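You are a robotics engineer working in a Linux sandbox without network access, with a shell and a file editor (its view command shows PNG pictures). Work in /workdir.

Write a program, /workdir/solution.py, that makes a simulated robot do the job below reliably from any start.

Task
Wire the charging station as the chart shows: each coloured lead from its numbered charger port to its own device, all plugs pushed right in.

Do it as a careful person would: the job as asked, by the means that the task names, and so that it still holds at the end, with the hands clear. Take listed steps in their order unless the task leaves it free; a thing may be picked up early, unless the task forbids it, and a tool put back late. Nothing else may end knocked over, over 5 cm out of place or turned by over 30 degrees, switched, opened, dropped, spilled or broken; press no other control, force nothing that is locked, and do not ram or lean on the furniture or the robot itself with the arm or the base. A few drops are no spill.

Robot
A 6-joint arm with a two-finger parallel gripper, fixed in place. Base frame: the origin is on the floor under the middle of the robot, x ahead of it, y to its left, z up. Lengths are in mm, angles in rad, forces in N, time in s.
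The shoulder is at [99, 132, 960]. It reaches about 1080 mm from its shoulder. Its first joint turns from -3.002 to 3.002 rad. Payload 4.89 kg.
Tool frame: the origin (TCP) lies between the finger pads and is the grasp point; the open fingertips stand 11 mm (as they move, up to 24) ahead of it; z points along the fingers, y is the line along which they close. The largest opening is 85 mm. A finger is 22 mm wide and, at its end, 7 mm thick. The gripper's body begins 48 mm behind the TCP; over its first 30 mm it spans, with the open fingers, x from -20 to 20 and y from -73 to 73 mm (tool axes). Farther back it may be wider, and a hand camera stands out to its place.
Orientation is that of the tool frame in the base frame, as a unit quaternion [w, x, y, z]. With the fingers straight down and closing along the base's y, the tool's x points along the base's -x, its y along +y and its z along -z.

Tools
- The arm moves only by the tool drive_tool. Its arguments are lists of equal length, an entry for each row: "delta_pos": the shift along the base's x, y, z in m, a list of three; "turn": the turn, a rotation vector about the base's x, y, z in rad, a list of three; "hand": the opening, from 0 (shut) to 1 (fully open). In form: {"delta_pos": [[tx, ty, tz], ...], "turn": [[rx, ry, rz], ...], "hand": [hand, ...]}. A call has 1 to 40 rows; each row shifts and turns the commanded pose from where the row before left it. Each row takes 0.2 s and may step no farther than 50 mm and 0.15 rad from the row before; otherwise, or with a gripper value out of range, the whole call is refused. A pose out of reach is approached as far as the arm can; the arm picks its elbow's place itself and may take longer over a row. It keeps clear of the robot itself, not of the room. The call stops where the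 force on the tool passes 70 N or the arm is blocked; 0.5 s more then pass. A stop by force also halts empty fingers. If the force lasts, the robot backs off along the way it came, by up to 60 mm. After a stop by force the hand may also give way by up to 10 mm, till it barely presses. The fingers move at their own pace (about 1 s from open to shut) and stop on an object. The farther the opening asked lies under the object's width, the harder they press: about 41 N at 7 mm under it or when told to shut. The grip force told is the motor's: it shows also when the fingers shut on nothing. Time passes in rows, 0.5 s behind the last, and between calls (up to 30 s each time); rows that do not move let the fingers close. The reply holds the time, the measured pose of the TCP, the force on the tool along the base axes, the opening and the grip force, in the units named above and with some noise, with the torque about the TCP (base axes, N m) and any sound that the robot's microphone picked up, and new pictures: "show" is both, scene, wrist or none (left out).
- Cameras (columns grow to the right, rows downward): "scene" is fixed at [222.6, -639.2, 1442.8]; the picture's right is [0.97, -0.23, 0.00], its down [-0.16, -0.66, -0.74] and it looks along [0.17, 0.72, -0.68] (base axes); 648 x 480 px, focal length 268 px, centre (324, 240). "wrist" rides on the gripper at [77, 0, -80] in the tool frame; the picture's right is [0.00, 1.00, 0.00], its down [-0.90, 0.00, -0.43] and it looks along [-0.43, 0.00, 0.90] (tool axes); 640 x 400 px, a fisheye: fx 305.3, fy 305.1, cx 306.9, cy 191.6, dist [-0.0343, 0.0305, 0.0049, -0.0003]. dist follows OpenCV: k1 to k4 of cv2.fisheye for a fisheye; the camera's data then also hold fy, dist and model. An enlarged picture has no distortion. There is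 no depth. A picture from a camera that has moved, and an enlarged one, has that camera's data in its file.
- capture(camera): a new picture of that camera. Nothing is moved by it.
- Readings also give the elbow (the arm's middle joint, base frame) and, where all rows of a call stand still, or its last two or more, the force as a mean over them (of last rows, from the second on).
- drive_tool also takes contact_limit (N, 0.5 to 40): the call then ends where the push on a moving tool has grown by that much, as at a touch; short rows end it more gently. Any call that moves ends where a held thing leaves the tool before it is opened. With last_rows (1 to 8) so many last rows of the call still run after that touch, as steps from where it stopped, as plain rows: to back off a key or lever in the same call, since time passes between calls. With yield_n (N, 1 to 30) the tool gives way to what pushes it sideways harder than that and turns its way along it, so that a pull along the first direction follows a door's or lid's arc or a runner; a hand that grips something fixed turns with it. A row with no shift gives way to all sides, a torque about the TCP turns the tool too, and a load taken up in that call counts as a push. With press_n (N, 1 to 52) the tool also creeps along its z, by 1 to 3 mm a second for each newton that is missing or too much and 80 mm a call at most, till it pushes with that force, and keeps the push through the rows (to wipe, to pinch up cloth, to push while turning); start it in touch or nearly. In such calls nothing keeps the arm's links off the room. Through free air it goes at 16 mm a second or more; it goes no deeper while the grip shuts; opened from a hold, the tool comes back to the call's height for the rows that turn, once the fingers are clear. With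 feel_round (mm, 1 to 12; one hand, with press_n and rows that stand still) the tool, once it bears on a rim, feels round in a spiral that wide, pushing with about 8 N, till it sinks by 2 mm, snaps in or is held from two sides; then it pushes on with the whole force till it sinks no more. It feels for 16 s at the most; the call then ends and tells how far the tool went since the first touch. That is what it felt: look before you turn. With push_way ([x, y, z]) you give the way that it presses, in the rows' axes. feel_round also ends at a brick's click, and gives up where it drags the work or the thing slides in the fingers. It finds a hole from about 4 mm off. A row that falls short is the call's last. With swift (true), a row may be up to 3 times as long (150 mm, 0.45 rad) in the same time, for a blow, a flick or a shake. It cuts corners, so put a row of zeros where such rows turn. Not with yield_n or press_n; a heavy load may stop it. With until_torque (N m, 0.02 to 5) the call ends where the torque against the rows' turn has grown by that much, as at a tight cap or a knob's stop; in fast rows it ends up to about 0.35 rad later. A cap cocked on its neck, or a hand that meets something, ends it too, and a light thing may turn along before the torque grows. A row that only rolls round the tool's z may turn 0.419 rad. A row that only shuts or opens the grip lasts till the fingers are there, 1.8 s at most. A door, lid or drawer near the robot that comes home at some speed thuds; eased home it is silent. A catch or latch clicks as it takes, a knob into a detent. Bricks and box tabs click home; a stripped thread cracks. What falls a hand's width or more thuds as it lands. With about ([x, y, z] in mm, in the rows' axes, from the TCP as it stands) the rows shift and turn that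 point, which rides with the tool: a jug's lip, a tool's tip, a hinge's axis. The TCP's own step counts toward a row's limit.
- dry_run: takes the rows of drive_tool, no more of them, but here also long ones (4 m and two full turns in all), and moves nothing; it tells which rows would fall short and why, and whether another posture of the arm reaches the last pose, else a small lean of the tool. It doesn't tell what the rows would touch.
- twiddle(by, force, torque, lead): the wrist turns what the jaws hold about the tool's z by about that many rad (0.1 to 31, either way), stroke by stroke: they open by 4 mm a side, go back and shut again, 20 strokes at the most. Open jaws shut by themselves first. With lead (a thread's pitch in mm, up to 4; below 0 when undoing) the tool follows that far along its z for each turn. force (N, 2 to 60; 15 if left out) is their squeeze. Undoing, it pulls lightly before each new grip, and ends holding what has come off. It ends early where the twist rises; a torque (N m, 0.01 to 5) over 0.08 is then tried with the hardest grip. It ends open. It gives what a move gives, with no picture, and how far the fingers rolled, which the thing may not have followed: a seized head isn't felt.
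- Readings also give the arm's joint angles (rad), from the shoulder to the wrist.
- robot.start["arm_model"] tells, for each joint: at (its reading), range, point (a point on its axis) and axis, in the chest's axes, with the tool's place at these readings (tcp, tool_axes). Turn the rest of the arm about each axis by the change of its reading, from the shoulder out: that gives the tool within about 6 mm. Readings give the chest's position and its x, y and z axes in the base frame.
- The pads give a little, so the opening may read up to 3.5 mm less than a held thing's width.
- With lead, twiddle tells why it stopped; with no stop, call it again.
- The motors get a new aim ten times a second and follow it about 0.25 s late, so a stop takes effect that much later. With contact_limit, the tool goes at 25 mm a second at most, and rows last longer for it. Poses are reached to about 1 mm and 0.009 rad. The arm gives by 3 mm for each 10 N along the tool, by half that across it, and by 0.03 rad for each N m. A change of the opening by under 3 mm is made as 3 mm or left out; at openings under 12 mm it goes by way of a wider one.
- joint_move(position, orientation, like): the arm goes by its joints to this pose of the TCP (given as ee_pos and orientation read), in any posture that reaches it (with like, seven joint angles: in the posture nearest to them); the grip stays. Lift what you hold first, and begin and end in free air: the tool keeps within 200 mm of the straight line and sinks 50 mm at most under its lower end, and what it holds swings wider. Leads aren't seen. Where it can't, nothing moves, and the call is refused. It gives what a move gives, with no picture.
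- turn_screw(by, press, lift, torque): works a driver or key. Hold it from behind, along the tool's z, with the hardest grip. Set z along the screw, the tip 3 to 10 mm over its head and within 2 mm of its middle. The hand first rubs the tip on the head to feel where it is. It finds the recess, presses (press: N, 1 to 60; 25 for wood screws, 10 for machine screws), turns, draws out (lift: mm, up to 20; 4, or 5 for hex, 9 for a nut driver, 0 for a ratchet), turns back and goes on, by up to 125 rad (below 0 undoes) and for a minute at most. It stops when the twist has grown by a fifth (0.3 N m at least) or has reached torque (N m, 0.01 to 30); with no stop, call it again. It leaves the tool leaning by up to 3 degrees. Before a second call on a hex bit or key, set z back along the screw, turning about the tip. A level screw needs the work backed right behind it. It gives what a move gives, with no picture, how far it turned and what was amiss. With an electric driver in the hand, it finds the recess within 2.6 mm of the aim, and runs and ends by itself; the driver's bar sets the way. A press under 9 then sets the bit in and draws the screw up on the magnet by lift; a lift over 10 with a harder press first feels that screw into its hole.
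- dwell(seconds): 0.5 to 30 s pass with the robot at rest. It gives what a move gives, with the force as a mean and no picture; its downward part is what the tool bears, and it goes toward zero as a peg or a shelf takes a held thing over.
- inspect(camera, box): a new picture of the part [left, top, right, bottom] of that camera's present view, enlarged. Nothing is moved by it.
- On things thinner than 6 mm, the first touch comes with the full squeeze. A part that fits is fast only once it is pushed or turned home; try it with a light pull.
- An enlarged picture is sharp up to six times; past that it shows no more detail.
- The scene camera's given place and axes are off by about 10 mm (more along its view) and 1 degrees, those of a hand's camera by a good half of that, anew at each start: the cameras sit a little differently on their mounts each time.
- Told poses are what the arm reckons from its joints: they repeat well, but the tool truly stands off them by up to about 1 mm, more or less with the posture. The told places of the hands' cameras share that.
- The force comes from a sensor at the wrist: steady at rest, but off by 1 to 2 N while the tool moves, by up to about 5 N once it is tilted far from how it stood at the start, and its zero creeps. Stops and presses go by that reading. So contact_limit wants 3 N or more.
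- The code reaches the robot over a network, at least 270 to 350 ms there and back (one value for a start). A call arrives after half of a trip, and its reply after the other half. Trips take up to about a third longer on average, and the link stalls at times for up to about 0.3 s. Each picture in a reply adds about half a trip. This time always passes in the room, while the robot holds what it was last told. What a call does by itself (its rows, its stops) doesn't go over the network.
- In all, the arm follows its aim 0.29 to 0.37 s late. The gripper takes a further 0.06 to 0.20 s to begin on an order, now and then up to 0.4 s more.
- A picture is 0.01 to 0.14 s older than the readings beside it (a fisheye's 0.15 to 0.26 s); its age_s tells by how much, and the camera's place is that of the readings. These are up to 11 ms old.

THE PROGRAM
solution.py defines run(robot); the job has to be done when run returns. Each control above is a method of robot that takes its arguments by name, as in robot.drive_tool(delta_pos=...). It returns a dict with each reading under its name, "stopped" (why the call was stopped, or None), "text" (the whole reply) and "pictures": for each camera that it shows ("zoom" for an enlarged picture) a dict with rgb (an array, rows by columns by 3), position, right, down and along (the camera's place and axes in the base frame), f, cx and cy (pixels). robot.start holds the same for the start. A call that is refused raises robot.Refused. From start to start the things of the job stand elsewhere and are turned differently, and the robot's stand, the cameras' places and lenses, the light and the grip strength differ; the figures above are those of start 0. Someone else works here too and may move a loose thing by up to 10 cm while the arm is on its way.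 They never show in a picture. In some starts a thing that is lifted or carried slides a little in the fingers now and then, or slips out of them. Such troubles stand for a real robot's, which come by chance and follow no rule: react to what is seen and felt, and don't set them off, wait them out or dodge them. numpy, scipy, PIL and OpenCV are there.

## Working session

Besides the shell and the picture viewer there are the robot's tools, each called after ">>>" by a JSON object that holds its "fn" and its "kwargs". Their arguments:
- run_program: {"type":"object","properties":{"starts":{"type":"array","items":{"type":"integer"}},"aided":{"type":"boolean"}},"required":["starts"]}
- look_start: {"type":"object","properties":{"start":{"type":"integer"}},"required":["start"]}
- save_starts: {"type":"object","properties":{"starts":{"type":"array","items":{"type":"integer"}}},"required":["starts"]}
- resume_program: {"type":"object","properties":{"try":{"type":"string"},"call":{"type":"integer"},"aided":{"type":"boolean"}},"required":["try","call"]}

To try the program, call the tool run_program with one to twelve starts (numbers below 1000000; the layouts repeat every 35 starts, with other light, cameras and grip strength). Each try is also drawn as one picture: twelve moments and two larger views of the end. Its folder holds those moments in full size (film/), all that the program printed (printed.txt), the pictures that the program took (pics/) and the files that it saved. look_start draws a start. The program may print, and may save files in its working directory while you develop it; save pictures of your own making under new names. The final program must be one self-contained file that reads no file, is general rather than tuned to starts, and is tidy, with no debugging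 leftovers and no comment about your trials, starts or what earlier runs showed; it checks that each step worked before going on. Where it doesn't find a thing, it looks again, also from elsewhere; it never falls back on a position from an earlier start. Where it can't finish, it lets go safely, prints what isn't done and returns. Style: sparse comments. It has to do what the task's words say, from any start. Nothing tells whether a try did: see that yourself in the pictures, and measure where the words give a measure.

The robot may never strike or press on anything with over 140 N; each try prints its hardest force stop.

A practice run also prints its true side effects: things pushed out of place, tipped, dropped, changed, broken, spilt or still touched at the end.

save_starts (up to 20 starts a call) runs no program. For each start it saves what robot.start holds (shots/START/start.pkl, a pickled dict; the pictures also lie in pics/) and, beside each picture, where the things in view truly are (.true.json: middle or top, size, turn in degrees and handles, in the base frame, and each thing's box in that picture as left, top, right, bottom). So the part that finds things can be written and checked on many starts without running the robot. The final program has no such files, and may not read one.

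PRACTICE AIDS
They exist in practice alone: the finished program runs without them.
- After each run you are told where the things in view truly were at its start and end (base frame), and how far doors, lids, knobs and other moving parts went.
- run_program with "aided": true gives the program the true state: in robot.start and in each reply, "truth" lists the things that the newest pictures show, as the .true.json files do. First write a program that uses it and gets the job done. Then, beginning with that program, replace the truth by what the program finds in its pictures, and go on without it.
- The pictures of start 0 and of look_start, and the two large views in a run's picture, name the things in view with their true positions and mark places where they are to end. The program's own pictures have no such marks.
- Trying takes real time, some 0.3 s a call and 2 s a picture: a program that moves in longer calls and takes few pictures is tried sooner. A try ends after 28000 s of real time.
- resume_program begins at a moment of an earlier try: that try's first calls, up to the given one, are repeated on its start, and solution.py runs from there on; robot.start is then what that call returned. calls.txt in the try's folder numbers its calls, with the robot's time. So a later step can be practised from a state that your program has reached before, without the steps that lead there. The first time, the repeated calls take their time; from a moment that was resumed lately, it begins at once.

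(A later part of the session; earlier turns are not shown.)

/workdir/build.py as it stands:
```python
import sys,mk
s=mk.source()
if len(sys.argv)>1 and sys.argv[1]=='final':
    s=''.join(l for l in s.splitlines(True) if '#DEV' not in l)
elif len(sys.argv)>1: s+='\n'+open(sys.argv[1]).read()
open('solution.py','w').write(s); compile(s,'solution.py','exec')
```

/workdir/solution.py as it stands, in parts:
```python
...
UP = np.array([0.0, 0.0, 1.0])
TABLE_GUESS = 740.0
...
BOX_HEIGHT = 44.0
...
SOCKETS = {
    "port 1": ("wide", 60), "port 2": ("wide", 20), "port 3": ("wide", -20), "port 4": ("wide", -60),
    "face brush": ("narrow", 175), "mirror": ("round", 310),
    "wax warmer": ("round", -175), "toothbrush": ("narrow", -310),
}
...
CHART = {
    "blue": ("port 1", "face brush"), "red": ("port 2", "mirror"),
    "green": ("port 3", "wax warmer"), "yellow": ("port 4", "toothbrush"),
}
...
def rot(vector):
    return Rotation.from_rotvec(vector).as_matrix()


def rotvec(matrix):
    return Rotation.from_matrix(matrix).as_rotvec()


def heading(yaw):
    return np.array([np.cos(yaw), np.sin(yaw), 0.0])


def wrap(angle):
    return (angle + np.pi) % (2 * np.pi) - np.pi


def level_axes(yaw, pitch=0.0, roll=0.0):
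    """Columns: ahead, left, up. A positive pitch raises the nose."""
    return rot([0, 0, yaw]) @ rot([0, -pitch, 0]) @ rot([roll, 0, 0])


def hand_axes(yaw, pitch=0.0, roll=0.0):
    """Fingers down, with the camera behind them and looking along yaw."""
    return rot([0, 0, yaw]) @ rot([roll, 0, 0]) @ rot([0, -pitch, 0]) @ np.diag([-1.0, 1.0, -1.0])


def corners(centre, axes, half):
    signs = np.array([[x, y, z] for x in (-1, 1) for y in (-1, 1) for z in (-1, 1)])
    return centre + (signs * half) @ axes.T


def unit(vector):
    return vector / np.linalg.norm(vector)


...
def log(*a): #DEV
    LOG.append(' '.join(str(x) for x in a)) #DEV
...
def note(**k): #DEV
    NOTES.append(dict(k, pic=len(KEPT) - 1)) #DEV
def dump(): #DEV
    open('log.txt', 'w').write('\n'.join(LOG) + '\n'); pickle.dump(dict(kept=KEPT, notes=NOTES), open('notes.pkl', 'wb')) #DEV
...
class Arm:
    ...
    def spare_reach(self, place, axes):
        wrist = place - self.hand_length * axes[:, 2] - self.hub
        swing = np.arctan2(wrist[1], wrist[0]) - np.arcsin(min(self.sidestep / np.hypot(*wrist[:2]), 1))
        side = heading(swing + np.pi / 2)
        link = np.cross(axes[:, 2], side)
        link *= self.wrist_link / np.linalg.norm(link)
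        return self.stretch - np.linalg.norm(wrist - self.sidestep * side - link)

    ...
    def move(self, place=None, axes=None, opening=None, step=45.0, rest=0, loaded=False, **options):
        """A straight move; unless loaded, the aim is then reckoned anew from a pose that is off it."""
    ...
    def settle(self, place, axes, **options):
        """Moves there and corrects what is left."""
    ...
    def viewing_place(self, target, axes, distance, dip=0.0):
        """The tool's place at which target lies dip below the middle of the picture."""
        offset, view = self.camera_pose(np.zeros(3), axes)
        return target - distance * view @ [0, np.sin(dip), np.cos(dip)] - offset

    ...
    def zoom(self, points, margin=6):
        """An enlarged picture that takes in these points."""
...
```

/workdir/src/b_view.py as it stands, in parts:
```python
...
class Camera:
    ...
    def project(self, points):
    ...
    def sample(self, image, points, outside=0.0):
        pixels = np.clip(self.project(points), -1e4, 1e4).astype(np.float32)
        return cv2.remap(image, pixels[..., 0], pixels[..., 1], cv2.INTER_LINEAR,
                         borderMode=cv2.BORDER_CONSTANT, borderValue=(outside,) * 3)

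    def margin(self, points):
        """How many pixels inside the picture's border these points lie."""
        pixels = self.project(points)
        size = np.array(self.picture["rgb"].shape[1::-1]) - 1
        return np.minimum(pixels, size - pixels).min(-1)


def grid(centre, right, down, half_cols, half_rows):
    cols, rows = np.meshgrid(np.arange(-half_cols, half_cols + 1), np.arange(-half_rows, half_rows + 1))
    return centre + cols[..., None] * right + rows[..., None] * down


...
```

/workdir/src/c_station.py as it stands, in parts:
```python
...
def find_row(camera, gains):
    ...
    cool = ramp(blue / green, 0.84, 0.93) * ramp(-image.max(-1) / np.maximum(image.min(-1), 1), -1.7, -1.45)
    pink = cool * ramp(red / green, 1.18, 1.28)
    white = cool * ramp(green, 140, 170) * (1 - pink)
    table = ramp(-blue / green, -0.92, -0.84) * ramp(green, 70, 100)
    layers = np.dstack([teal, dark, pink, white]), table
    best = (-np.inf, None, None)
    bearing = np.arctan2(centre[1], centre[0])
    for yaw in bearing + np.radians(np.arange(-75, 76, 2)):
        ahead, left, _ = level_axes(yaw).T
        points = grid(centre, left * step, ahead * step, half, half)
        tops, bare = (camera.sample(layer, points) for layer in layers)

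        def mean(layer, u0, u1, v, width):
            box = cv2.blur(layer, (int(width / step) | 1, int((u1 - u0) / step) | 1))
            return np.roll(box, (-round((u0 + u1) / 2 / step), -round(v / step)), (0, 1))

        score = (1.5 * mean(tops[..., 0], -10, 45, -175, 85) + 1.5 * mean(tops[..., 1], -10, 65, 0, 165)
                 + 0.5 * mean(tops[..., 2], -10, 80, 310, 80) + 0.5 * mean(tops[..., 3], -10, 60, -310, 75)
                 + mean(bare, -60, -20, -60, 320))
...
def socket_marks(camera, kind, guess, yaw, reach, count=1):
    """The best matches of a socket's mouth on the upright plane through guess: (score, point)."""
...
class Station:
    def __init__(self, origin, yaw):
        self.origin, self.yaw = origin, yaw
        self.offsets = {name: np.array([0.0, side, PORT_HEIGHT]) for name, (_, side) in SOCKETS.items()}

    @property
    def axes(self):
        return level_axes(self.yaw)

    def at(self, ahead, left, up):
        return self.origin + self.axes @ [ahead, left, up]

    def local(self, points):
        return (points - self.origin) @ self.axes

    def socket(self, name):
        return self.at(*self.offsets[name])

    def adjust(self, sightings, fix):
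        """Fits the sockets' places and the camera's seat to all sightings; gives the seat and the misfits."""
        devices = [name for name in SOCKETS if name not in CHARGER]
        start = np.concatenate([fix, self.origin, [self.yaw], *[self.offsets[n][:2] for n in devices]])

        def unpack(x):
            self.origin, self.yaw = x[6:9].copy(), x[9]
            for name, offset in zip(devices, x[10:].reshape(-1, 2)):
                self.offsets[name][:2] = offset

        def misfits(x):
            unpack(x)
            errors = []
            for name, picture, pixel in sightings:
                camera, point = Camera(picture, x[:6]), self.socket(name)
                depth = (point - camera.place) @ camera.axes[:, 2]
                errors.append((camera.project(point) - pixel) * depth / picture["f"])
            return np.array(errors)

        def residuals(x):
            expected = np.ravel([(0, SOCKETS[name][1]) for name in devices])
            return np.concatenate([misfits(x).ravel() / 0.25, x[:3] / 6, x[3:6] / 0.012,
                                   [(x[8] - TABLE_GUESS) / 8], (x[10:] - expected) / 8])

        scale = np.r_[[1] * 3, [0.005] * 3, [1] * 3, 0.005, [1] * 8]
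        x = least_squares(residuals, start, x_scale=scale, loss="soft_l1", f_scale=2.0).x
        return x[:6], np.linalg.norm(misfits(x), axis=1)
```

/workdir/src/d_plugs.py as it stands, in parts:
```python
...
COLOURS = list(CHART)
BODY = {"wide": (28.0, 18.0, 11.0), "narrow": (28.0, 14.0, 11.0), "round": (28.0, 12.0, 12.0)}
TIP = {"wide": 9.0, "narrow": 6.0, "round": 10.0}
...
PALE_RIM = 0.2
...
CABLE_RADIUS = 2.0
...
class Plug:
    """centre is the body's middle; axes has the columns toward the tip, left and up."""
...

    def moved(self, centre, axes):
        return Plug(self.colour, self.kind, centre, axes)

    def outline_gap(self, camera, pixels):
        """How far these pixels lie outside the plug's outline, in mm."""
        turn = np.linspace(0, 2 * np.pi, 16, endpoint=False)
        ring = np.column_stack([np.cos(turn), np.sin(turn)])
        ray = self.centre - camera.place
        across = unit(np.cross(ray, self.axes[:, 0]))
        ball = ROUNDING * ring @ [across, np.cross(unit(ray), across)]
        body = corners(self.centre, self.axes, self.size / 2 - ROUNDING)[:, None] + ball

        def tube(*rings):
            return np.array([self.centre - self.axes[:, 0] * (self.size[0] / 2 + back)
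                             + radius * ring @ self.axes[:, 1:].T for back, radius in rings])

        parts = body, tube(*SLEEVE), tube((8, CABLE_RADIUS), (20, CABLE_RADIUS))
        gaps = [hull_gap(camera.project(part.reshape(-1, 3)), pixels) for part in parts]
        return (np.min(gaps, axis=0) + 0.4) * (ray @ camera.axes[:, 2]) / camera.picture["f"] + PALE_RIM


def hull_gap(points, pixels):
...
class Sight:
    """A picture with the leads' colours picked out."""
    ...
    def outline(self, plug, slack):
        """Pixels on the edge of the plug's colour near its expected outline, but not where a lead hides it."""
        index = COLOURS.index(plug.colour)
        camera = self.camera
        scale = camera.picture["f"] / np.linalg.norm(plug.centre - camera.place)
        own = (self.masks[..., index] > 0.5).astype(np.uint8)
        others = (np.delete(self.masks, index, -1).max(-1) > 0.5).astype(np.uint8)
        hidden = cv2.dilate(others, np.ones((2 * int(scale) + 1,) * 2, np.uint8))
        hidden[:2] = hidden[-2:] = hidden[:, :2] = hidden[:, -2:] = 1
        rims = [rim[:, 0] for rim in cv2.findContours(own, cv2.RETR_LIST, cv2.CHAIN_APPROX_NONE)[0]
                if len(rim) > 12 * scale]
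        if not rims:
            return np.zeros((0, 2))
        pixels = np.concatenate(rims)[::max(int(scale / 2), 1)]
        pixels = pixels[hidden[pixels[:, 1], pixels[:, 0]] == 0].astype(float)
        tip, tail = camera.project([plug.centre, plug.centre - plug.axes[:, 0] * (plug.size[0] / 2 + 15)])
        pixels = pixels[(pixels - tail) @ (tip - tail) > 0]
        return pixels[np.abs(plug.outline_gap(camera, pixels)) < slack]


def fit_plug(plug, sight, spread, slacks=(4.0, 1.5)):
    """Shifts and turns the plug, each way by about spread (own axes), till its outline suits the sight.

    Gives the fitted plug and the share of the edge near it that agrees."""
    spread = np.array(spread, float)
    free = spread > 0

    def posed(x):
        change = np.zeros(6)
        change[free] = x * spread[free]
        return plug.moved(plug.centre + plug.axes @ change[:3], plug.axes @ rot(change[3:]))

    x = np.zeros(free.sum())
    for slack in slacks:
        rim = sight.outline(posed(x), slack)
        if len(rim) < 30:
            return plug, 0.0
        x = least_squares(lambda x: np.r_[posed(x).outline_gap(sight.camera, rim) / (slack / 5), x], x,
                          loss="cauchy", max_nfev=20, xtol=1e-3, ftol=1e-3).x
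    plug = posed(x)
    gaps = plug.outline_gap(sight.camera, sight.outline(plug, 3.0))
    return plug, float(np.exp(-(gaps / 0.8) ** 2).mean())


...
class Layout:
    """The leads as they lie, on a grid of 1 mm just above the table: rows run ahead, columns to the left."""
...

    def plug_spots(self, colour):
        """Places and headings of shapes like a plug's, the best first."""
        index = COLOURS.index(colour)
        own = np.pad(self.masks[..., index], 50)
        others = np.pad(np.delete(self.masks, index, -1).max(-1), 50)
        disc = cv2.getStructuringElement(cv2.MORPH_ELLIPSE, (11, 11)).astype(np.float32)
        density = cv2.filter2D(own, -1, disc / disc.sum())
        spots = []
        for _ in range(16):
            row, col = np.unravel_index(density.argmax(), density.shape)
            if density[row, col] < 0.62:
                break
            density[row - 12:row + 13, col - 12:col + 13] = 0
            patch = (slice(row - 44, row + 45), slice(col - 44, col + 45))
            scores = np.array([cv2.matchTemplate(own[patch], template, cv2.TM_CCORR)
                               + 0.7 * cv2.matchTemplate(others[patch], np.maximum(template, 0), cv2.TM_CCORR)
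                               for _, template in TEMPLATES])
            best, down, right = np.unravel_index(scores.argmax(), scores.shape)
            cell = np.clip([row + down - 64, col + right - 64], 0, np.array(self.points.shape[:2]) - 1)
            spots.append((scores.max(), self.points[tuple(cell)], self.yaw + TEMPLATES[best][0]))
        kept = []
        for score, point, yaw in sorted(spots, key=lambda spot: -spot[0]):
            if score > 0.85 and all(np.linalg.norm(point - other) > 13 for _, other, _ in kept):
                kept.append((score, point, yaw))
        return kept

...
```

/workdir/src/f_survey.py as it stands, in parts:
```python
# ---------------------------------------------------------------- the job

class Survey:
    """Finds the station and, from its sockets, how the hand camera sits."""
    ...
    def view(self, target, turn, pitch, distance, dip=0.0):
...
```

View /workdir/v/a.png

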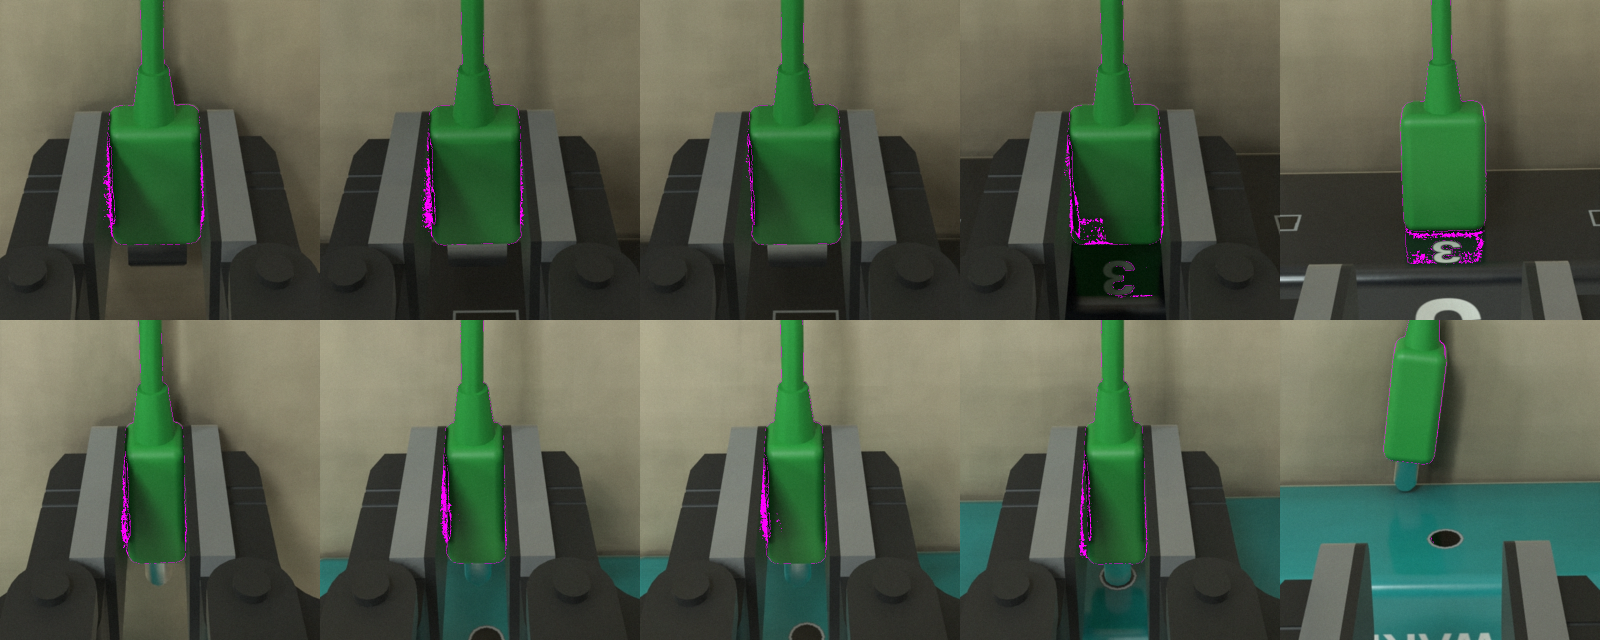

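```bash
cd /workdir && python3 - <<'E'
s=open('src/d_plugs.py').read()
s=s.replace('''        own = (self.masks[..., index] > 0.5).astype(np.uint8)
''','''        own, bright = self.masks[..., index] > 0.5, self.image.max(-1)
        if own.any():
            own &= bright > 0.33 * np.percentile(bright[own], 70)
''')
s=s.replace("cv2.findContours(own, cv2.RETR_LIST, cv2.CHAIN_APPROX_NONE)[0]\n                if len(rim) > 12 * scale]","contours if len(rim) > 12 * scale]")
s=s.replace("        rims = [rim[:, 0] for rim in contours","        contours, _ = cv2.findContours(own.astype(np.uint8), cv2.RETR_LIST, cv2.CHAIN_APPROX_NONE)\n        rims = [rim[:, 0] for rim in contours")
s=s.replace('''    def moved(self, centre, axes):''','''    @property
    def socket(self):
        return CHART[self.colour][self.kind != "wide"]

    def moved(self, centre, axes):''')
s=s.replace('''    def outline_gap(self, camera, pixels):
        """How far these pixels lie outside the plug's outline, in mm."""
''','''    def outline_parts(self, camera):
        """The pixels whose hulls are the body, the sleeve and the cable's beginning."""
''')
s=s.replace('''        gaps = [hull_gap(camera.project(part.reshape(-1, 3)), pixels) for part in parts]
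        return (np.min(gaps, axis=0) + 0.4) * (ray @ camera.axes[:, 2]) / camera.picture["f"] + PALE_RIM
''','''        return [camera.project(part.reshape(-1, 3)) for part in parts]

    def outline_gap(self, camera, pixels):
        """How far these edge pixels lie outside the plug's outline, in mm."""
        gaps = [hull_gap(part, pixels) for part in self.outline_parts(camera)]
        return (np.min(gaps, axis=0) + 0.4) / camera.scale(self.centre) + PALE_RIM
''')
s=s.replace('scale = camera.picture["f"] / np.linalg.norm(plug.centre - camera.place)','scale = camera.scale(plug.centre)')
s=s.replace('''

def fit_plug''','''
    def cables_near(self, plug):
        """Mask of all leads but this plug and its own cable's beginning."""
        index = COLOURS.index(plug.colour)
        itself = np.zeros(self.masks.shape[:2], np.uint8)
        tail = corners(plug.centre - plug.axes[:, 0] * 42, plug.axes, [16, 4.5, 4.5])
        for part in plug.outline_parts(self.camera) + [self.camera.project(tail)]:
            cv2.fillConvexPoly(itself, cv2.convexHull(np.round(part).astype(np.int32)), 1)
        itself = cv2.dilate(itself, np.ones((2 * int(1.5 * self.camera.scale(plug.centre)) + 1,) * 2, np.uint8))
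        cables = np.maximum(self.masks[..., index] * (1 - itself), np.delete(self.masks, index, -1).max(-1))
        return cv2.morphologyEx((cables > 0.5).astype(np.float32), cv2.MORPH_OPEN, np.ones((3, 3), np.uint8))

    def area(self, mask, origin, axes, along, across, heights):
        """The most of the mask, in square mm, on a rectangle at any of these heights over origin."""
        x, y = np.meshgrid(np.arange(*along, 0.5), np.arange(*across, 0.5))
        points = origin + x[..., None] * axes[:, 0] + y[..., None] * axes[:, 1]
        return max(self.camera.sample(mask, points + UP * height).sum() for height in heights) / 4


def fit_plug''')
s=s.replace('''        ahead, left, _ = level_axes(yaw).T
        self.points = grid(middle + UP * 6, left, ahead, half_left, half_ahead)
''','''        self.axes = level_axes(yaw)
        self.points = grid(middle + UP * 6, self.axes[:, 1], self.axes[:, 0], half_left, half_ahead)
''')
s=s.replace('''    def plug_spots(self''','''    def cells(self, points):
        """Columns and rows of these points."""
        return ((points - self.points[0, 0]) @ self.axes[:, 1::-1]).astype(np.float32)

    def read(self, image, points):
        cells = self.cells(points)
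        return cv2.remap(image, cells[..., 0], cells[..., 1], cv2.INTER_LINEAR)

    def trace(self, plug):
        """Points along the plug's cable, 5 mm apart, as far as it can be followed."""
        index = COLOURS.index(plug.colour)
        track = np.maximum(cv2.GaussianBlur(self.masks[..., index], (0, 0), 1.2), 0.4 * self.masks.max(-1))
        path, way = [plug.centre - plug.axes[:, 0] * 24], plug.yaw + np.pi
        turns = np.radians(np.arange(-40, 41, 4))
        for _ in range(88):
            rays = np.array([heading(way + turn) for turn in turns])
            scores = self.read(track, path[-1] + rays[:, None] * np.arange(3, 13)[:, None]).mean(1)
            best = np.argmax(scores - 0.15 * turns ** 2)
            if scores[best] < 0.25:
                break
            way += turns[best]
            path.append(path[-1] + 5 * rays[best])
        return np.array(path)

    def room(self, plug, path):
        """Distance from each cell to the nearest lead, leaving out this plug and that much of its cable."""
        index = COLOURS.index(plug.colour)
        own = (self.masks[..., index] > 0.5).astype(np.uint8)
        for line, thickness in (([plug.centre + plug.axes[:, 0] * 10, path[0]], 32), (path, 10)):
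            cv2.polylines(own, [np.round(self.cells(np.array(line))).astype(np.int32)], False, 0, thickness)
        taken = own | (np.delete(self.masks, index, -1).max(-1) > 0.5)
        return cv2.distanceTransform(1 - taken, cv2.DIST_L2, 5)

    def plug_spots(self''')
open('src/d_plugs.py','w').write(s)

s=open('src/b_view.py').read()
s=s.replace('''    def margin(self''','''    def scale(self, point):
        """Pixels to the mm at this point."""
        return self.picture["f"] / ((point - self.place) @ self.axes[:, 2])

    def margin(self''')
open('src/b_view.py','w').write(s)

s=open('src/c_station.py').read()
s=s.replace('''        self.origin, self.yaw = origin, yaw
        self.offsets''','''        self.origin, self.yaw = origin, yaw
        self.table, self.table_doubt = TABLE_GUESS, 8.0
        self.offsets''')
s=s.replace("[(x[8] - TABLE_GUESS) / 8]","[(x[8] - self.table) / self.table_doubt]")
s=s.replace('''                depth = (point - camera.place) @ camera.axes[:, 2]
                errors.append((camera.project(point) - pixel) * depth / picture["f"])''','''                errors.append((camera.project(point) - pixel) / camera.scale(point))''')
s=s.replace('''    def adjust(self''','''    def clears(self, points):
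        """Whether these points keep off the boxes and what stands on them."""
        ahead, left, up = self.local(points).T
        by_pot = (np.abs(left - self.offsets["wax warmer"][1]) < 75) & (up < 130)
        return (ahead < np.where(up < BOX_HEIGHT + 6, -2, np.where(by_pot, 22, 55))).all()

    def adjust(self''')
open('src/c_station.py','w').write(s)

s=open('src/f_survey.py').read()
s=s.replace("# ---------------------------------------------------------------- the job","# ---------------------------------------------------------------- the survey")
s+='''
    def set_table(self, height):
        self.station.table, self.station.table_doubt = height, 0.1
        self.arm.fix, _ = self.station.adjust(self.sightings, self.arm.fix)
        log('table', height, self.arm.fix.round(4), (S @ self.station.origin).round(1), _.max().round(2)) #DEV


'''
s=s.replace("< 1.0\n\n\n    def set_table","< 1.0\n\n    def set_table")
open('src/f_survey.py','w').write(s)
E
cat > src/g_job.py <<'E'
# ---------------------------------------------------------------- the job

FINGERTIP = 23.4
LEANS = [(np.radians(pitch), np.radians(roll)) for pitch, roll in
         ((0, 0), (5, 0), (10, 0), (14, 0), (18, 0), (22, 0), (-10, 0),
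          (0, 9), (0, -9), (12, 9), (12, -9), (20, 8), (20, -8))]
VIEWPOINTS = ((-190, 0, 330), (-250, 150, 340), (-250, -150, 340), (-130, 0, 300), (-340, 0, 400))


def hand_points(opening):
    """Corners of the hand in the tool frame."""
    half = opening / 2
    outline = ((11, half + 7, FINGERTIP), (11, half + 22, -7), (14, half + 34, -32), (20, 68, -52), (45, 50, -80))
    points = [[sx * x, sy * y, z] for x, y, z in outline for sx in (-1, 1) for sy in (-1, 1)]
    return np.concatenate([points, corners([80, 0, -85], np.eye(3), [25, 30, 28])])


class Grasp:
    """width is what the fingers should find; draw is the first move, out from under other cables."""

    def __init__(self, place, axes, opening, width, draw, direct=False, by_cable=False):
        self.place, self.axes, self.opening, self.width = place, axes, opening, width
        self.draw, self.direct, self.by_cable = draw, direct, by_cable


class Job:
    def __init__(self, robot):
        self.arm = Arm(robot)
        self.survey = Survey(self.arm)
        self.station = None
        self.layout = None
        self.held = None
        self.grip_view = None
        self.seated = set()
        self.tries = {name: 0 for name in SOCKETS}

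    # Looking

    def sight(self, points):
        return Sight(self.arm.zoom(points), self.survey.gains)

    def possible(self, place, axes, opening=30.0):
        turn = wrap(np.arctan2(-axes[0, 1], axes[1, 1]) - self.station.yaw)
        return (-2.3 < turn < 2.0 and self.arm.spare_reach(place, axes) > 12
                and self.station.clears(place + hand_points(opening) @ axes.T))

    def rise(self, height):
        arm = self.arm
        if self.station.local(arm.place)[2] < height - 2:
            arm.move([*arm.place[:2], self.station.origin[2] + height])

    def overview(self, viewpoint):
        arm, station = self.arm, self.station
        self.rise(90)
        arm.move(station.at(*viewpoint), hand_axes(station.yaw, -0.05), opening=85, rest=1)
        ahead, left, _ = viewpoint
        sights = [self.sight(corners(station.at(ahead + 40, left + side, 0), station.axes, [160, 230, 0]))
                  for side in (-200, 200)]
        self.layout = Layout(sights, station.at(-225, 0, 0), station.yaw, 225, 600)
        note(kind='over', fix=arm.fix, origin=station.origin, yaw=station.yaw, gains=self.survey.gains, offsets=station.offsets) #DEV

    def feel_table(self):
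        """Touches the table at a bare spot to learn its height."""
        arm, station, layout = self.arm, self.station, self.layout
        room = cv2.distanceTransform((layout.masks.max(-1) < 0.5).astype(np.uint8), cv2.DIST_L2, 5)
        ahead, left, _ = np.moveaxis(station.local(layout.points), -1, 0)
        axes = hand_axes(station.yaw)
        for _ in range(4):
            score = np.minimum(room, 45) - 0.04 * np.hypot(ahead + 120, left + 40)
            score[(ahead > -50) | (ahead < -280) | (np.abs(left) > 330)] = -99
            spot = layout.points[np.unravel_index(score.argmax(), score.shape)].copy()
            room[np.linalg.norm(layout.points - spot, axis=-1) < 60] = 0
            spot[2] = station.origin[2] + FINGERTIP
            if not self.possible(spot, axes):
                continue
            arm.move(spot + UP * 70, axes, opening=24)
            if arm.move(spot + UP * 10, step=10, contact_limit=6):
                touched = not arm.move(spot - UP * 7, step=1.0, contact_limit=4)
                height = arm.place[2] - FINGERTIP
                if touched and abs(height - station.origin[2]) < 3.5:
                    self.survey.set_table(height)
                    return
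            self.rise(90)

    def in_socket(self, colour, name):
        kind = SOCKETS[name][0]
        centre = self.station.socket(name) - self.station.axes[:, 0] * BODY[kind][0] / 2
        return Plug(colour, kind, centre, self.station.axes)

    def loose_plugs(self):
        """The plugs on the table, as the last overview shows them."""
        loose = []
        eye = self.layout.sights[0].camera.place
        for colour, names in CHART.items():
            plugs = [plug for plug, _ in sorted(self.layout.plugs(colour), key=lambda fit: -fit[1])]
            for name in self.seated.intersection(names):
                ray = self.in_socket(colour, name).centre - eye
                seeming = eye + ray * (self.layout.table + 6 - eye[2]) / ray[2]
                plugs = [plug for plug in plugs if np.linalg.norm(plug.centre - seeming) > 16]
            loose += plugs[:2]
        return loose

    def look_at(self, centre, yaw, half, opening=30.0):
        arm = self.arm
        bearing = np.arctan2(centre[1], centre[0])
        for pitch in (0, 0.15, 0.3, 0.45, 0.6, 0.75):
            for turn in (yaw, yaw + np.pi, self.station.yaw, bearing):
                axes = hand_axes(turn, pitch)
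                place = arm.viewing_place(centre, axes, 175, 0.04)
                if self.possible(place, axes, opening):
                    self.rise(85)
                    arm.move(place, axes, opening=opening, rest=1)
                    return self.sight(corners(centre, level_axes(yaw), half))
        return None

    def examine(self, rough):
        """The plug as a near view shows it, with that view."""
        for _ in range(2):
            sight = self.look_at(rough.centre, rough.yaw, [50, 45, 0])
            if sight is None:
                break
            near = Layout([sight], np.r_[rough.centre[:2], self.station.origin[2]], rough.yaw, 60, 60)
            fits = [plug for plug, quality in near.plugs(rough.colour, (0.0, np.pi / 2)) if quality > 0.6]
            if not fits:
                break
            plug = min(fits, key=lambda plug: np.linalg.norm(plug.centre - rough.centre))
            if np.linalg.norm(plug.centre - rough.centre) < 12:
                return plug, sight
            rough = plug
        return None, None

    # Taking hold

    def finger_pose(self, point, yaw, pitch, roll, lift, opening):
        """The tool's pose with the fingers astride point and their lowest corner lift above the table."""
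        axes = hand_axes(yaw, pitch, roll)
        height = self.station.origin[2] + lift + 11 * abs(np.sin(pitch)) + (opening / 2 + 7) * abs(np.sin(roll))
        return point + axes[:, 2] * ((height - point[2]) / axes[2, 2] - FINGERTIP), axes

    def insertion_roll(self, held, name):
        """The least roll about the plug's axis at which the arm reaches the socket, or None."""
        for roll in np.radians(np.arange(0, 46, 5) if held.kind == "round" else [0]):
            for sign in (1, -1):
                if self.arm.spare_reach(*self.insertion_pose(held, name, -8, sign * roll)) > 12:
                    return sign * roll
        return None

    def insertion_pose(self, held, name, gap, roll, pitch=0.0):
        """The tool's pose at which the held plug's body stands gap in front of the socket."""
        station = self.station
        tip = station.socket(name) + station.axes[:, 0] * (TIP[held.kind] - gap)
        wanted = level_axes(station.yaw, pitch, roll)
        axes = wanted @ held.axes.T
        return tip - wanted[:, 0] * (TIP[held.kind] + held.size[0] / 2) - axes @ held.centre, axes

    @staticmethod
    def between_pads(plug, place, axes):
        """The plug in the tool frame once the pads have squared it up."""
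        centre, nose = (plug.centre - place) @ axes * [1, 0, 1], unit(plug.axes[:, 0] @ axes * [1, 0, 1])
        side = np.array([0, -np.sign(nose[0]), 0])
        frame = np.column_stack([nose, side, np.cross(nose, side)])
        return plug.moved(centre, frame if plug.axes[2, 2] > 0.5 else frame @ rot([np.pi / 2, 0, 0]))

    def plug_grasps(self, plug, sight):
        """Ways to take the plug by its body, each with its cost."""
        cables = sight.cables_near(plug)
        level = level_axes(plug.yaw)
        upright = plug.axes[2, 2] > 0.5
        width, height = plug.size[1:] if upright else plug.size[:0:-1]
        foot = np.r_[plug.centre[:2], self.station.origin[2]]
        nose = 14 + TIP[plug.kind]

        def area(along, half, heights):
            return sight.area(cables, foot, level, along, (-half, half), heights)

        covered = (area((-13, 13), width / 2 - 2, [height]) + area((-24, -14), 2, [height / 2 + 3]) > 6
                   or area((16, nose), 2.5, [height / 2 + 2]) > 6)
        touched = covered or area((-25, nose), width / 2 + 3, [3, height]) > 8
        wary = covered or self.tries[plug.socket] % 3 == 2
        log('near', plug.colour, plug.kind, 'covered', covered, 'touched', touched, 'upright', upright) #DEV
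        for offset in (-3, -6, 0, -9, -12, -15, -18, 4, 8, 12, 16, 19):
            for play in (10, 6):
                opening = width + play
                blocked = area((offset - 12.5, offset + 12.5), opening / 2 + 8, [2, 8, 14] if wary else [2, 5])
                lift = 5.0 if blocked > 3 else 1.5
                cost = 0.1 * abs(offset + 3) + 0.1 * (10 - play) + (blocked > 3) * (12 + blocked / 10 if wary else 2)
                in_front = area((offset, nose), width / 2, [height]) >= area((-26, offset), width / 2, [height])
                draw = level[:, 0] * (-45 if in_front else 30) + UP * 8 if covered else None
                for flip in (0, np.pi):
                    for pitch, roll in LEANS:
                        place, axes = self.finger_pose(plug.centre + level[:, 0] * offset, plug.yaw + flip,
                                                       pitch, roll, max(lift - 11 * abs(np.sin(pitch)) / 4, 1), opening)
                        if not self.possible(place, axes, opening):
                            continue
                        direct = (upright and not touched and not flip and not roll and -9 <= offset <= 0
                                  and self.insertion_roll(self.between_pads(plug, place, axes), plug.socket))
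                        extra = 5.0 if direct is False or direct is None else 4 * abs(direct)
                        yield (cost + extra + 4 * abs(pitch) + 12 * abs(roll) + flip / 3,
                               Grasp(place, axes, opening, width, draw, direct=extra < 5))

    def cable_grasps(self, plug):
        """Ways to take the plug's cable and draw the plug back by it."""
        path = self.layout.trace(plug)[:36]
        room = self.layout.room(plug, path)
        for index in range(2, len(path) - 6):
            back = unit(path[index + 2] - path[index - 2])
            yaw = np.arctan2(-back[1], -back[0])
            free = self.layout.read(room, path[None, index:index + 1])[0, 0]
            draw = 70 * unit(path[index + 6] - path[index]) + UP * 8
            for flip in (0, np.pi):
                for pitch, _ in LEANS[:7]:
                    place, axes = self.finger_pose(path[index], yaw + flip, pitch, 0, 0.3, 16)
                    if self.possible(place, axes, 16):
                        yield (10 + 0.1 * index + max(22 - free, 0) + 8 * abs(pitch) + flip / 3,
                               Grasp(place, axes, 16, 2 * CABLE_RADIUS, draw, by_cable=True))
                        break

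    def take(self, plug, grasp):
        arm = self.arm
        arm.move([*grasp.place[:2], max(arm.place[2], grasp.place[2] + 45)], grasp.axes, opening=grasp.opening)
        arm.move(grasp.place + UP * 30)
        arm.move(grasp.place + UP * 14, step=8, contact_limit=6)
        arm.move(grasp.place, grasp.axes, step=3, contact_limit=5)
        if arm.place[2] > grasp.place[2] + 5.5:
            return False
        arm.move(opening=0, rest=2)
        if grasp.by_cable:
            return 0.5 < arm.width < 6
        if abs(arm.width - grasp.width) > 1.2:
            return False
        self.held = self.between_pads(plug, arm.place, arm.axes)
        sight = self.held_sight()
        seen, quality = fit_plug(self.held_plug(), sight, [3, 2, 0, 0, 0, 0])
        log('taken', ((seen.centre - self.held_plug().centre) @ seen.axes).round(2), round(quality, 2)) #DEV
        if quality > 0.55:
            self.held = self.to_tool(seen)
        self.grip_view = self.held, self.grip_fits(sight, self.held)
        return quality > 0.55 or not grasp.direct

    def let_go(self, opening):
        self.held = None
        self.arm.move(opening=opening, rest=2)
        self.arm.move(self.arm.place + UP * 25, step=12)

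    # Carrying

    def to_tool(self, plug):
        return plug.moved((plug.centre - self.arm.place) @ self.arm.axes, self.arm.axes.T @ plug.axes)

    def held_plug(self, held=None):
        held = held or self.held
        return held.moved(self.arm.place + self.arm.axes @ held.centre, self.arm.axes @ held.axes)

    def held_sight(self):
        plug = self.held_plug()
        sight = self.sight(corners(plug.centre + plug.axes[:, 0] * 4, plug.axes, [40, 18, 0]))
        note(kind='held', colour=plug.colour, pk=plug.kind, centre=plug.centre, axes=plug.axes, place=self.arm.place, tool=self.arm.axes, truth=[t for t in self.arm.robot.capture(camera='wrist').get('truth', []) if t['name'] == f'{plug.colour} {plug.kind} plug'] if 'truth' in self.arm.robot.start else None) #DEV
        return sight

    def grip_fits(self, sight, guess):
        """The held plug fitted as shifted along its axis, and as also sunk and tipped."""
        fits = (fit_plug(self.held_plug(guess), sight, spread, (6.0, 2.5, 1.2))
                for spread in ([5, 2, 0, 0, 0, 0], [5, 2, 3, 0, 0.2, 0]))
        return [(self.to_tool(plug), quality) for plug, quality in fits]

    def check_grip(self, sight):
        """Follows a slide in the fingers; false if the plug is lost or badly askew."""
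        first, ((shifted_then, _), (free_then, _)) = self.grip_view
        (shifted, fair), (free, quality) = self.grip_fits(sight, first)
        shift = (shifted.centre - shifted_then.centre) @ first.axes
        tipping = rotvec(free_then.axes.T @ free.axes)
        log('grip', shift.round(2), round(fair, 2), ((free.centre - free_then.centre) @ first.axes).round(2), np.degrees(tipping[1]).round(1), round(quality, 2)) #DEV
        if abs(shift[0]) < 0.7 and abs(tipping[1]) < 0.07:
            self.held = first.moved(first.centre + first.axes[:, 1] * shift[1], first.axes)
        else:
            self.held = first.moved(first.centre + free.centre - free_then.centre, first.axes @ rot(tipping))
        return quality > 0.55 and abs(tipping[1]) < 0.35

    def holding(self):
        return self.held is not None and self.arm.width > 8

    def set_down(self, plug):
        """Lays the held plug, which came from plug's place, on a bare spot and pointing at the station."""
        arm, station, layout = self.arm, self.station, self.layout
        now = self.held_plug()
        room = layout.room(plug, layout.trace(plug)[:14])
        points = layout.points[::6, ::6]
        ahead, left, _ = np.moveaxis(station.local(points), -1, 0)
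        anchors = [station.socket(name) for name in self.seated.intersection(CHART[plug.colour])]
        options = []
        turn = wrap(station.yaw - now.yaw)
        for share in (1.0, 0.7, 0.45, 0.0):
            yaw = now.yaw + share * turn
            free = np.min([layout.read(room, points + heading(yaw) * along) for along in (-24, -4, 16)], axis=0)
            cost = (np.linalg.norm(points - now.centre, axis=-1) + 25 * np.maximum(30 - free, 0)
                    + 150 * (1 - share) * abs(turn) + 20 * np.maximum(np.hypot(points[..., 0], points[..., 1]) - 880, 0))
            for anchor in anchors:
                cost += 20 * np.maximum(np.linalg.norm(points - anchor, axis=-1) - 360, 0)
            cost[(ahead > -70) | (ahead < -290) | (np.abs(left) > 400)] = np.inf
            options += [(cost.flat[i], points.reshape(-1, 3)[i], yaw) for i in np.argsort(cost, axis=None)[:200]]
        held = self.held
        upright = abs(held.axes[1, 1]) > 0.5
        for _, spot, yaw in sorted(options, key=lambda option: option[0]):
            axes = level_axes(yaw, 0, 0 if upright else np.pi / 2) @ held.axes.T
            place = np.r_[spot[:2], station.origin[2] + held.size[2 if upright else 1] / 2 + 0.5] - axes @ held.centre
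            if self.possible(place, axes):
                log('set down', (S @ spot).round(), round(np.degrees(yaw)), round(_)) #DEV
                self.rise(75)
                arm.move([*place[:2], arm.place[2]], axes, step=25)
                arm.move(place + UP * 16, step=20)
                arm.move(place, axes, step=4, contact_limit=5)
                break
        else:
            arm.move([*arm.place[:2], station.origin[2] + FINGERTIP + 2], step=6, contact_limit=5)
        self.let_go(arm.width + 8)

    # Plugging in

    def gap(self):
        plug = self.held_plug()
        return -self.station.local(plug.centre + plug.axes[:, 0] * plug.size[0] / 2)[0]

    def push(self):
        arm, way = self.arm, self.station.axes[:, 0]
        arm.move(arm.aim[0] + way * (self.gap() + 14), step=2, contact_limit=25)
        return self.gap() < 1.2

    def feel(self):
        arm, way = self.arm, self.station.axes[:, 0]
        arm.move(arm.aim[0] + way * (self.gap() - TIP[self.held.kind] - 1), step=2, contact_limit=5)
        arm.move(rest=3, press_n=24, feel_round=6, push_way=way.tolist())
        return self.gap() < TIP[self.held.kind] - 1.5 and self.push()

    def plug_in(self, name):
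        arm, station = self.arm, self.station
        kind = self.held.kind
        roll = self.insertion_roll(self.held, name) or 0.0
        place, axes = self.insertion_pose(self.held, name, TIP[kind] + 25, roll)
        arm.move([*place[:2], max(place[2] + 35, arm.place[2])], axes, step=30)
        arm.move(place + UP * 12, step=20)
        for push, pitch in ((self.push, 0), (self.feel, 0), (self.feel, 0.07), (self.feel, -0.07)):
            if not self.holding():
                return False
            arm.settle(*self.insertion_pose(self.held, name, TIP[kind] + 9, roll))
            sight = self.held_sight()
            if not self.holding() or not self.check_grip(sight):
                return False
            score, mark = socket_marks(sight.camera, kind, station.socket(name), station.yaw, (4, 4))[0]
            aside = station.axes[:, 1] * ((mark - station.socket(name)) @ station.axes[:, 1]) * (score > 0.6)
            log('mark', round(float(score), 2), ((mark - station.socket(name)) @ station.axes).round(2)) #DEV
            place, axes = self.insertion_pose(self.held, name, TIP[kind] + 4, roll, pitch)
            arm.settle(place + aside, axes)
            home = push()
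            log('PUSH', name, push.__name__, pitch, 'gap', round(self.gap(), 1), ((arm.place - place - aside) @ station.axes).round(1), home) #DEV
            if home:
                return self.holding()
            arm.move(arm.place - station.axes[:, 0] * (TIP[kind] + 9 - self.gap()), step=4, rest=1)
        return False

    def check_socket(self, colour, name):
        """Looks whether the plug is right in, and pushes it on if it is not; true if it was."""
        arm, station = self.arm, self.station
        home = self.in_socket(colour, name)
        for attempt in range(3):
            sight = self.look_at(home.centre - station.axes[:, 0] * 8, station.yaw, [36, 24, 0], opening=40)
            plug, quality = fit_plug(home, sight, [5, 1, 0, 0, 0, 0.03], (6.0, 2.5, 1.2))
            gap = (home.centre - plug.centre) @ station.axes[:, 0]
            log('CHECK', name, 'gap', round(gap, 2), ((plug.centre - home.centre) @ station.axes).round(2), round(quality, 2)) #DEV
            note(kind='check', colour=colour, name=name) #DEV
            if quality > 0.6 and abs(gap) < 1.0:
                self.seated.add(name)
                return attempt == 0
            if quality < 0.5 or not 0 < gap < TIP[home.kind] or attempt == 2:
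                break
            self.push_again(plug, name)
        self.seated.discard(name)
        return False

    def push_again(self, plug, name):
        arm = self.arm
        for pitch, _ in LEANS[:6]:
            for roll in np.radians(np.arange(0, 46, 5) if plug.kind == "round" else [0]):
                axes = hand_axes(self.station.yaw, pitch, roll)
                place = plug.centre - plug.axes[:, 0] * 3 - axes[:, 2] * (FINGERTIP - 4)
                if arm.spare_reach(place + plug.axes[:, 0] * 15, axes) < 12:
                    continue
                opening = plug.size[1] + 10
                arm.move(place - axes[:, 2] * 35, axes, opening=opening)
                if arm.move(place, axes, step=4, contact_limit=5):
                    arm.move(opening=0, rest=2)
                    self.held = self.between_pads(plug, arm.place, arm.axes)
                    self.push()
                self.leave_socket(opening)
                return

    def leave_socket(self, opening):
        arm = self.arm
        self.held = None
        arm.move(opening=opening, rest=2)
        arm.move(arm.place - arm.axes[:, 2] * 30, step=12)

    # The whole

    def handle(self, rough):
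        arm = self.arm
        plug, sight = self.examine(rough)
        if plug is None:
            return False
        name = plug.socket
        if name in self.seated and self.check_socket(plug.colour, name):
            return False
        grasps = [*self.plug_grasps(plug, sight), *self.cable_grasps(plug)]
        self.tries[name] += 1
        if not grasps:
            return False
        cost, grasp = min(grasps, key=lambda option: option[0])
        log('GRASP', name, round(cost, 1), 'direct', grasp.direct, 'cable', grasp.by_cable, ((grasp.place - plug.centre) @ plug.axes).round(1), grasp.opening, grasp.draw) #DEV
        if not self.take(plug, grasp):
            log('NOT TAKEN') #DEV
            self.let_go(grasp.opening)
            return True
        if grasp.draw is not None:
            arm.move(arm.place + UP * 2)
            arm.move(arm.place + grasp.draw, step=8, contact_limit=6)
        if grasp.by_cable:
            self.let_go(grasp.opening)
            return True
        arm.move(arm.place + UP * 55 - level_axes(plug.yaw)[:, 0] * 12, step=20)
        if grasp.direct and self.plug_in(name):
            self.leave_socket(plug.size[1] + 8)
            self.check_socket(plug.colour, name)
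        elif self.holding():
            self.set_down(plug)
        else:
            log('LOST') #DEV
            self.let_go(grasp.opening)
        return True

    def choose(self, loose):
        return min(loose, key=lambda plug: -self.station.local(plug.centre)[0] + 40 * self.tries[plug.socket])

    def run(self):
        self.survey.run()
        self.station = self.survey.station
        self.overview(VIEWPOINTS[0])
        self.feel_table()
        searches = 0
        for _ in range(45):
            self.overview(VIEWPOINTS[searches % len(VIEWPOINTS)])
            loose = self.loose_plugs()
            log('LOOSE', [(p.colour, p.kind) for p in loose], sorted(self.seated)) #DEV
            if loose and self.handle(self.choose(loose)):
                searches = 0
            elif all([self.check_socket(colour, name) for colour, names in CHART.items() for name in names]):
                return
            else:
                searches += 1

    def withdraw(self):
        arm = self.arm
        if self.holding():
            arm.move([*arm.place[:2], self.station.origin[2] + FINGERTIP + 2], step=6, contact_limit=5)
            self.let_go(arm.width + 8)
        if self.station is not None:
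            self.rise(90)
            arm.move(self.station.at(*VIEWPOINTS[0]), hand_axes(self.station.yaw), opening=85)


def run(robot):
    job = Job(robot)
    try:
        job.run()
    except (Failure, robot.Refused) as trouble:
        print("Stopped:", trouble)
    finally: #DEV
        dump() #DEV
    job.withdraw()
    missing = [name for name in SOCKETS if name not in job.seated]
    print("Not plugged in: " + ", ".join(missing) if missing else "All leads are plugged in.")
    print(job.tries.values()) #DEV
E
python3 build.py && grep -n "" solution.py | tail -1
```

```text
1200:    print(job.tries.values()) #DEV
```

>>> {"fn": "run_program", "kwargs": {"starts": [0]}}

```text
start 0: the program ran to its end; ended at 503 s after 283 calls; force stops 0; side effects: none; picture: runs/010_start0/film.png
truly, at the start (base frame, mm): red lead middle [753.0, 42.0, 743.0]; red wide plug middle [793.0, -101.0, 745.0], turned -141.0 degrees; red round plug middle [886.0, -26.0, 746.0], turned -141.0 degrees; blue lead middle [672.0, -104.0, 743.0]; blue wide plug middle [706.0, -249.0, 745.0], turned -143.0 degrees; blue narrow plug middle [801.0, -176.0, 745.0], turned -143.0 degrees; yellow lead middle [464.0, -283.0, 743.0]; yellow wide plug middle [599.0, -345.0, 745.0], turned -138.0 degrees; yellow narrow plug middle [509.0, -424.0, 745.0], turned -138.0 degrees; green lead middle [660.0, -195.0, 743.0]; green wide plug middle [797.0, -253.0, 745.0], turned -137.0 degrees; green round plug middle [709.0, -335.0, 746.0], turned -137.0 degrees
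truly, at the end (base frame, mm): red lead middle [864.0, -63.0, 754.0]; red wide plug middle [845.0, -251.0, 768.0], turned -135.0 degrees; red round plug middle [1050.0, -46.0, 769.0], turned -135.0 degrees; blue lead middle [809.0, -100.0, 752.0]; blue wide plug middle [874.0, -223.0, 768.0], turned -135.0 degrees; blue narrow plug middle [954.0, -141.0, 768.0], turned -134.0 degrees; yellow lead middle [613.0, -306.0, 752.0]; yellow wide plug middle [789.0, -308.0, 768.0], turned -135.0 degrees; yellow narrow plug middle [611.0, -484.0, 768.0], turned -135.0 degrees; green lead middle [706.0, -220.0, 752.0]; green wide plug middle [817.0, -280.0, 768.0], turned -135.0 degrees; green round plug middle [708.0, -389.0, 768.0], turned -135.0 degrees; face brush middle [1022.0, -210.0, 819.0], turned -135.0 degrees
All leads are plugged in.
dict_values([1, 1, 1, 1, 1, 1, 1, 1])
```

```bash
cd /workdir && grep -E "^(table|taken|grip|mark|PUSH|CHECK|GRASP|near|set|LOST|NOT)" runs/010_start0/log.txt | cut -c1-200 | head -70; cat > ev.py <<'E'
import sys,glob,re
for d in sorted(glob.glob(f'runs/{sys.argv[1]}_start*')):
    L=open(d+'/log.txt').read().split('\n'); out=[]
    for l in L:
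        w=l.split()
        if l.startswith('GRASP'):
            m=re.match(r'GRASP (.*?) ([\d.]+) direct (\w+) cable (\w+) \[(.*?)\] (\S+) (.*)',l)
            out.append(f"\n  {m[1]}: c{m[2]} {'D' if m[3]=='True' else 'C' if m[4]=='True' else 'R'}{'' if m[7]=='None' else ' draw'} off{m[5].split()[0]}")
        elif l.startswith('taken'): 
            if float(w[-1])<.75: out.append(l)
        elif l.startswith('grip'):
            v=[float(x) for x in re.findall(r'-?\d+\.?\d*',l)]
            if abs(v[0])>.5 or abs(v[7])>3 or v[8]<.75: out.append(f'grip[{v[0]} q{v[3]}|{v[4]},{v[6]},{v[7]}deg q{v[8]}]')
        elif l.startswith('PUSH'):
            m=re.match(r'PUSH .* (push|feel) (\S+) gap (\S+) \[(.*)\] (\w+)',l); v=m[4].split(); out.append(f'{m[1]}({m[3]};{v[1]},{v[2]})')
        elif l.startswith('CHECK'):
            m=re.match(r'CHECK (.*) gap (\S+) .* (\S+)$',l)
            if abs(float(m[2]))>.6 or float(m[3])<.75: out.append(f'check[{m[1]} {m[2]} q{m[3]}]')
        elif l.startswith(('set down','LOST','NOT','MISS','TURN')): out.append(l)
    s=' '.join(out)
    lines=[x for x in s.split('\n') if x.strip()]
    plain=[x for x in lines if re.match(r'^\s+[\w ]+: c[\d.]+ D off\S+ push\([^)]*\)\s*$',x)]
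    print(d,len(lines),'grasps,',len(plain),'plain'); 
    for i,x in enumerate(lines):
        if len(sys.argv)>2 or x not in plain: print(' ',i,x)
E
```

```text
table 740.3000000000001 [ 1.428  -0.7111 -8.3447  0.0073  0.0033  0.0124] [790.5 397.9 740.2] 0.53
near green wide covered False touched False upright True
GRASP port 3 0.0 direct True cable False [-3.   0.  19.4] 28.0 None
taken [ 0.02 -1.47 -0.  ] 0.86
grip [-0.01 -0.28 -0.  ] 0.91 [-0.34 -0.36  0.51] 1.9 0.93
mark 0.95 [-0.   -0.12  0.05]
PUSH port 3 push 0 gap -0.6 [13.9  0.4  0.4] True
CHECK port 3 gap -0.63 [0.63 0.24 0.  ] 0.96
near green round covered False touched False upright True
GRASP wax warmer 0.0 direct True cable False [-3.   0.  18.9] 22.0 None
taken [-0.13 -1.93 -0.  ] 0.79
grip [ 0.1   0.29 -0.  ] 0.81 [-0.06  0.25  0.34] 1.7 0.82
mark 0.3 [0.   0.01 0.09]
PUSH wax warmer push 0 gap -0.1 [14.3  0.1  0.4] True
CHECK wax warmer gap -0.52 [0.52 0.19 0.  ] 0.96
near blue narrow covered False touched False upright True
GRASP face brush 0.0 direct True cable False [-3.  -0.  19.4] 24.0 None
taken [-0.11 -1.56 -0.  ] 0.89
grip [-0.58  0.03 -0.  ] 0.77 [-2.24  0.08  2.38] 5.2 0.78
mark 0.65 [0.   0.09 0.09]
PUSH face brush push 0 gap 1.3 [8.5 0.1 1.2] False
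grip [-0.48 -0.49 -0.  ] 0.79 [-1.83 -0.43  1.94] 4.4 0.8
mark 0.62 [ 0.   -0.33  0.14]
PUSH face brush feel 0 gap 0.6 [10.7  0.6  2.7] True
CHECK face brush gap -0.79 [ 0.79 -0.05  0.  ] 0.98
near blue wide covered False touched False upright True
GRASP port 1 0.0 direct True cable False [-3.   0.  19.4] 28.0 None
taken [ 0.03 -1.15 -0.  ] 0.86
grip [-0.11 -0.46  0.  ] 0.88 [-1.42 -0.59  1.72] 2.7 0.92
mark 0.9 [ 0.   -0.12  0.29]
PUSH port 1 push 0 gap -1.4 [14.6  0.1  0. ] True
CHECK port 1 gap -0.86 [0.86 0.21 0.  ] 0.97
CHECK port 1 gap -0.96 [0.96 0.62 0.  ] 0.98
CHECK face brush gap -0.45 [ 0.45 -0.17  0.  ] 0.99
CHECK port 2 gap 0.0 [0. 0. 0.] 0.0
CHECK mirror gap 0.0 [0. 0. 0.] 0.0
CHECK port 3 gap -0.64 [0.64 0.11 0.  ] 0.96
CHECK wax warmer gap -0.24 [ 0.24 -0.07  0.  ] 0.96
CHECK port 4 gap 0.0 [0. 0. 0.] 0.0
CHECK toothbrush gap 0.0 [0. 0. 0.] 0.0
near yellow wide covered False touched False upright True
GRASP port 4 0.0 direct True cable False [-3.   0.  19.4] 28.0 None
taken [-0.29 -1.64  0.  ] 0.8
grip [ 0.03 -0.3   0.  ] 0.89 [-1.03 -0.35  1.41] 2.1 0.93
mark 0.94 [ 0.   -0.11  0.12]
PUSH port 4 push 0 gap -0.4 [13.7  0.2 -0.2] True
CHECK port 4 gap -0.71 [0.71 0.37 0.  ] 0.96
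near yellow narrow covered False touched False upright True
GRASP toothbrush 0.0 direct True cable False [-3.  -0.  19.4] 24.0 None
taken [-0.11 -0.84  0.  ] 0.78
grip [-0.64 -0.81  0.  ] 0.81 [-1.08 -0.84  0.64] 1.5 0.82
mark 0.59 [ 0.   -0.5   0.38]
PUSH toothbrush push 0 gap -0.8 [11.7  0.2  0. ] True
CHECK toothbrush gap -0.58 [ 0.58 -0.08  0.  ] 0.95
near red round covered False touched False upright True
GRASP mirror 2.0 direct True cable False [-9.7 -0.  20.7] 22.0 None
taken [-0.35 -1.7   0.  ] 0.7
grip [ 0.62  0.12 -0.  ] 0.68 [-4.5   0.    3.75] 5.1 0.7
mark 0.57 [ 0.    0.08 -0.18]
PUSH mirror push 0 gap 4.9 [ 8.1 -0.4  1. ] False
grip [ 0.6  -0.14 -0.  ] 0.62 [-1.08 -0.22  1.2 ] 1.2 0.67
mark 0.41 [ 0.   -0.53  0.44]
PUSH mirror feel 0 gap -0.5 [15.6  0.3  1.7] True
CHECK mirror gap -0.36 [0.36 0.49 0.  ] 0.93
near red wide covered False touched False upright True
GRASP port 2 0.0 direct True cable False [-3.   0.  19.4] 28.0 None
taken [-0.08 -1.53 -0.  ] 0.94
grip [ 0.3  -0.05  0.  ] 0.93 [-0.47 -0.01  0.97] 0.5 0.94
mark 0.92 [-0.   -0.08  0.36]
PUSH port 2 push 0 gap -0.8 [14.1  0.2  0. ] True
```

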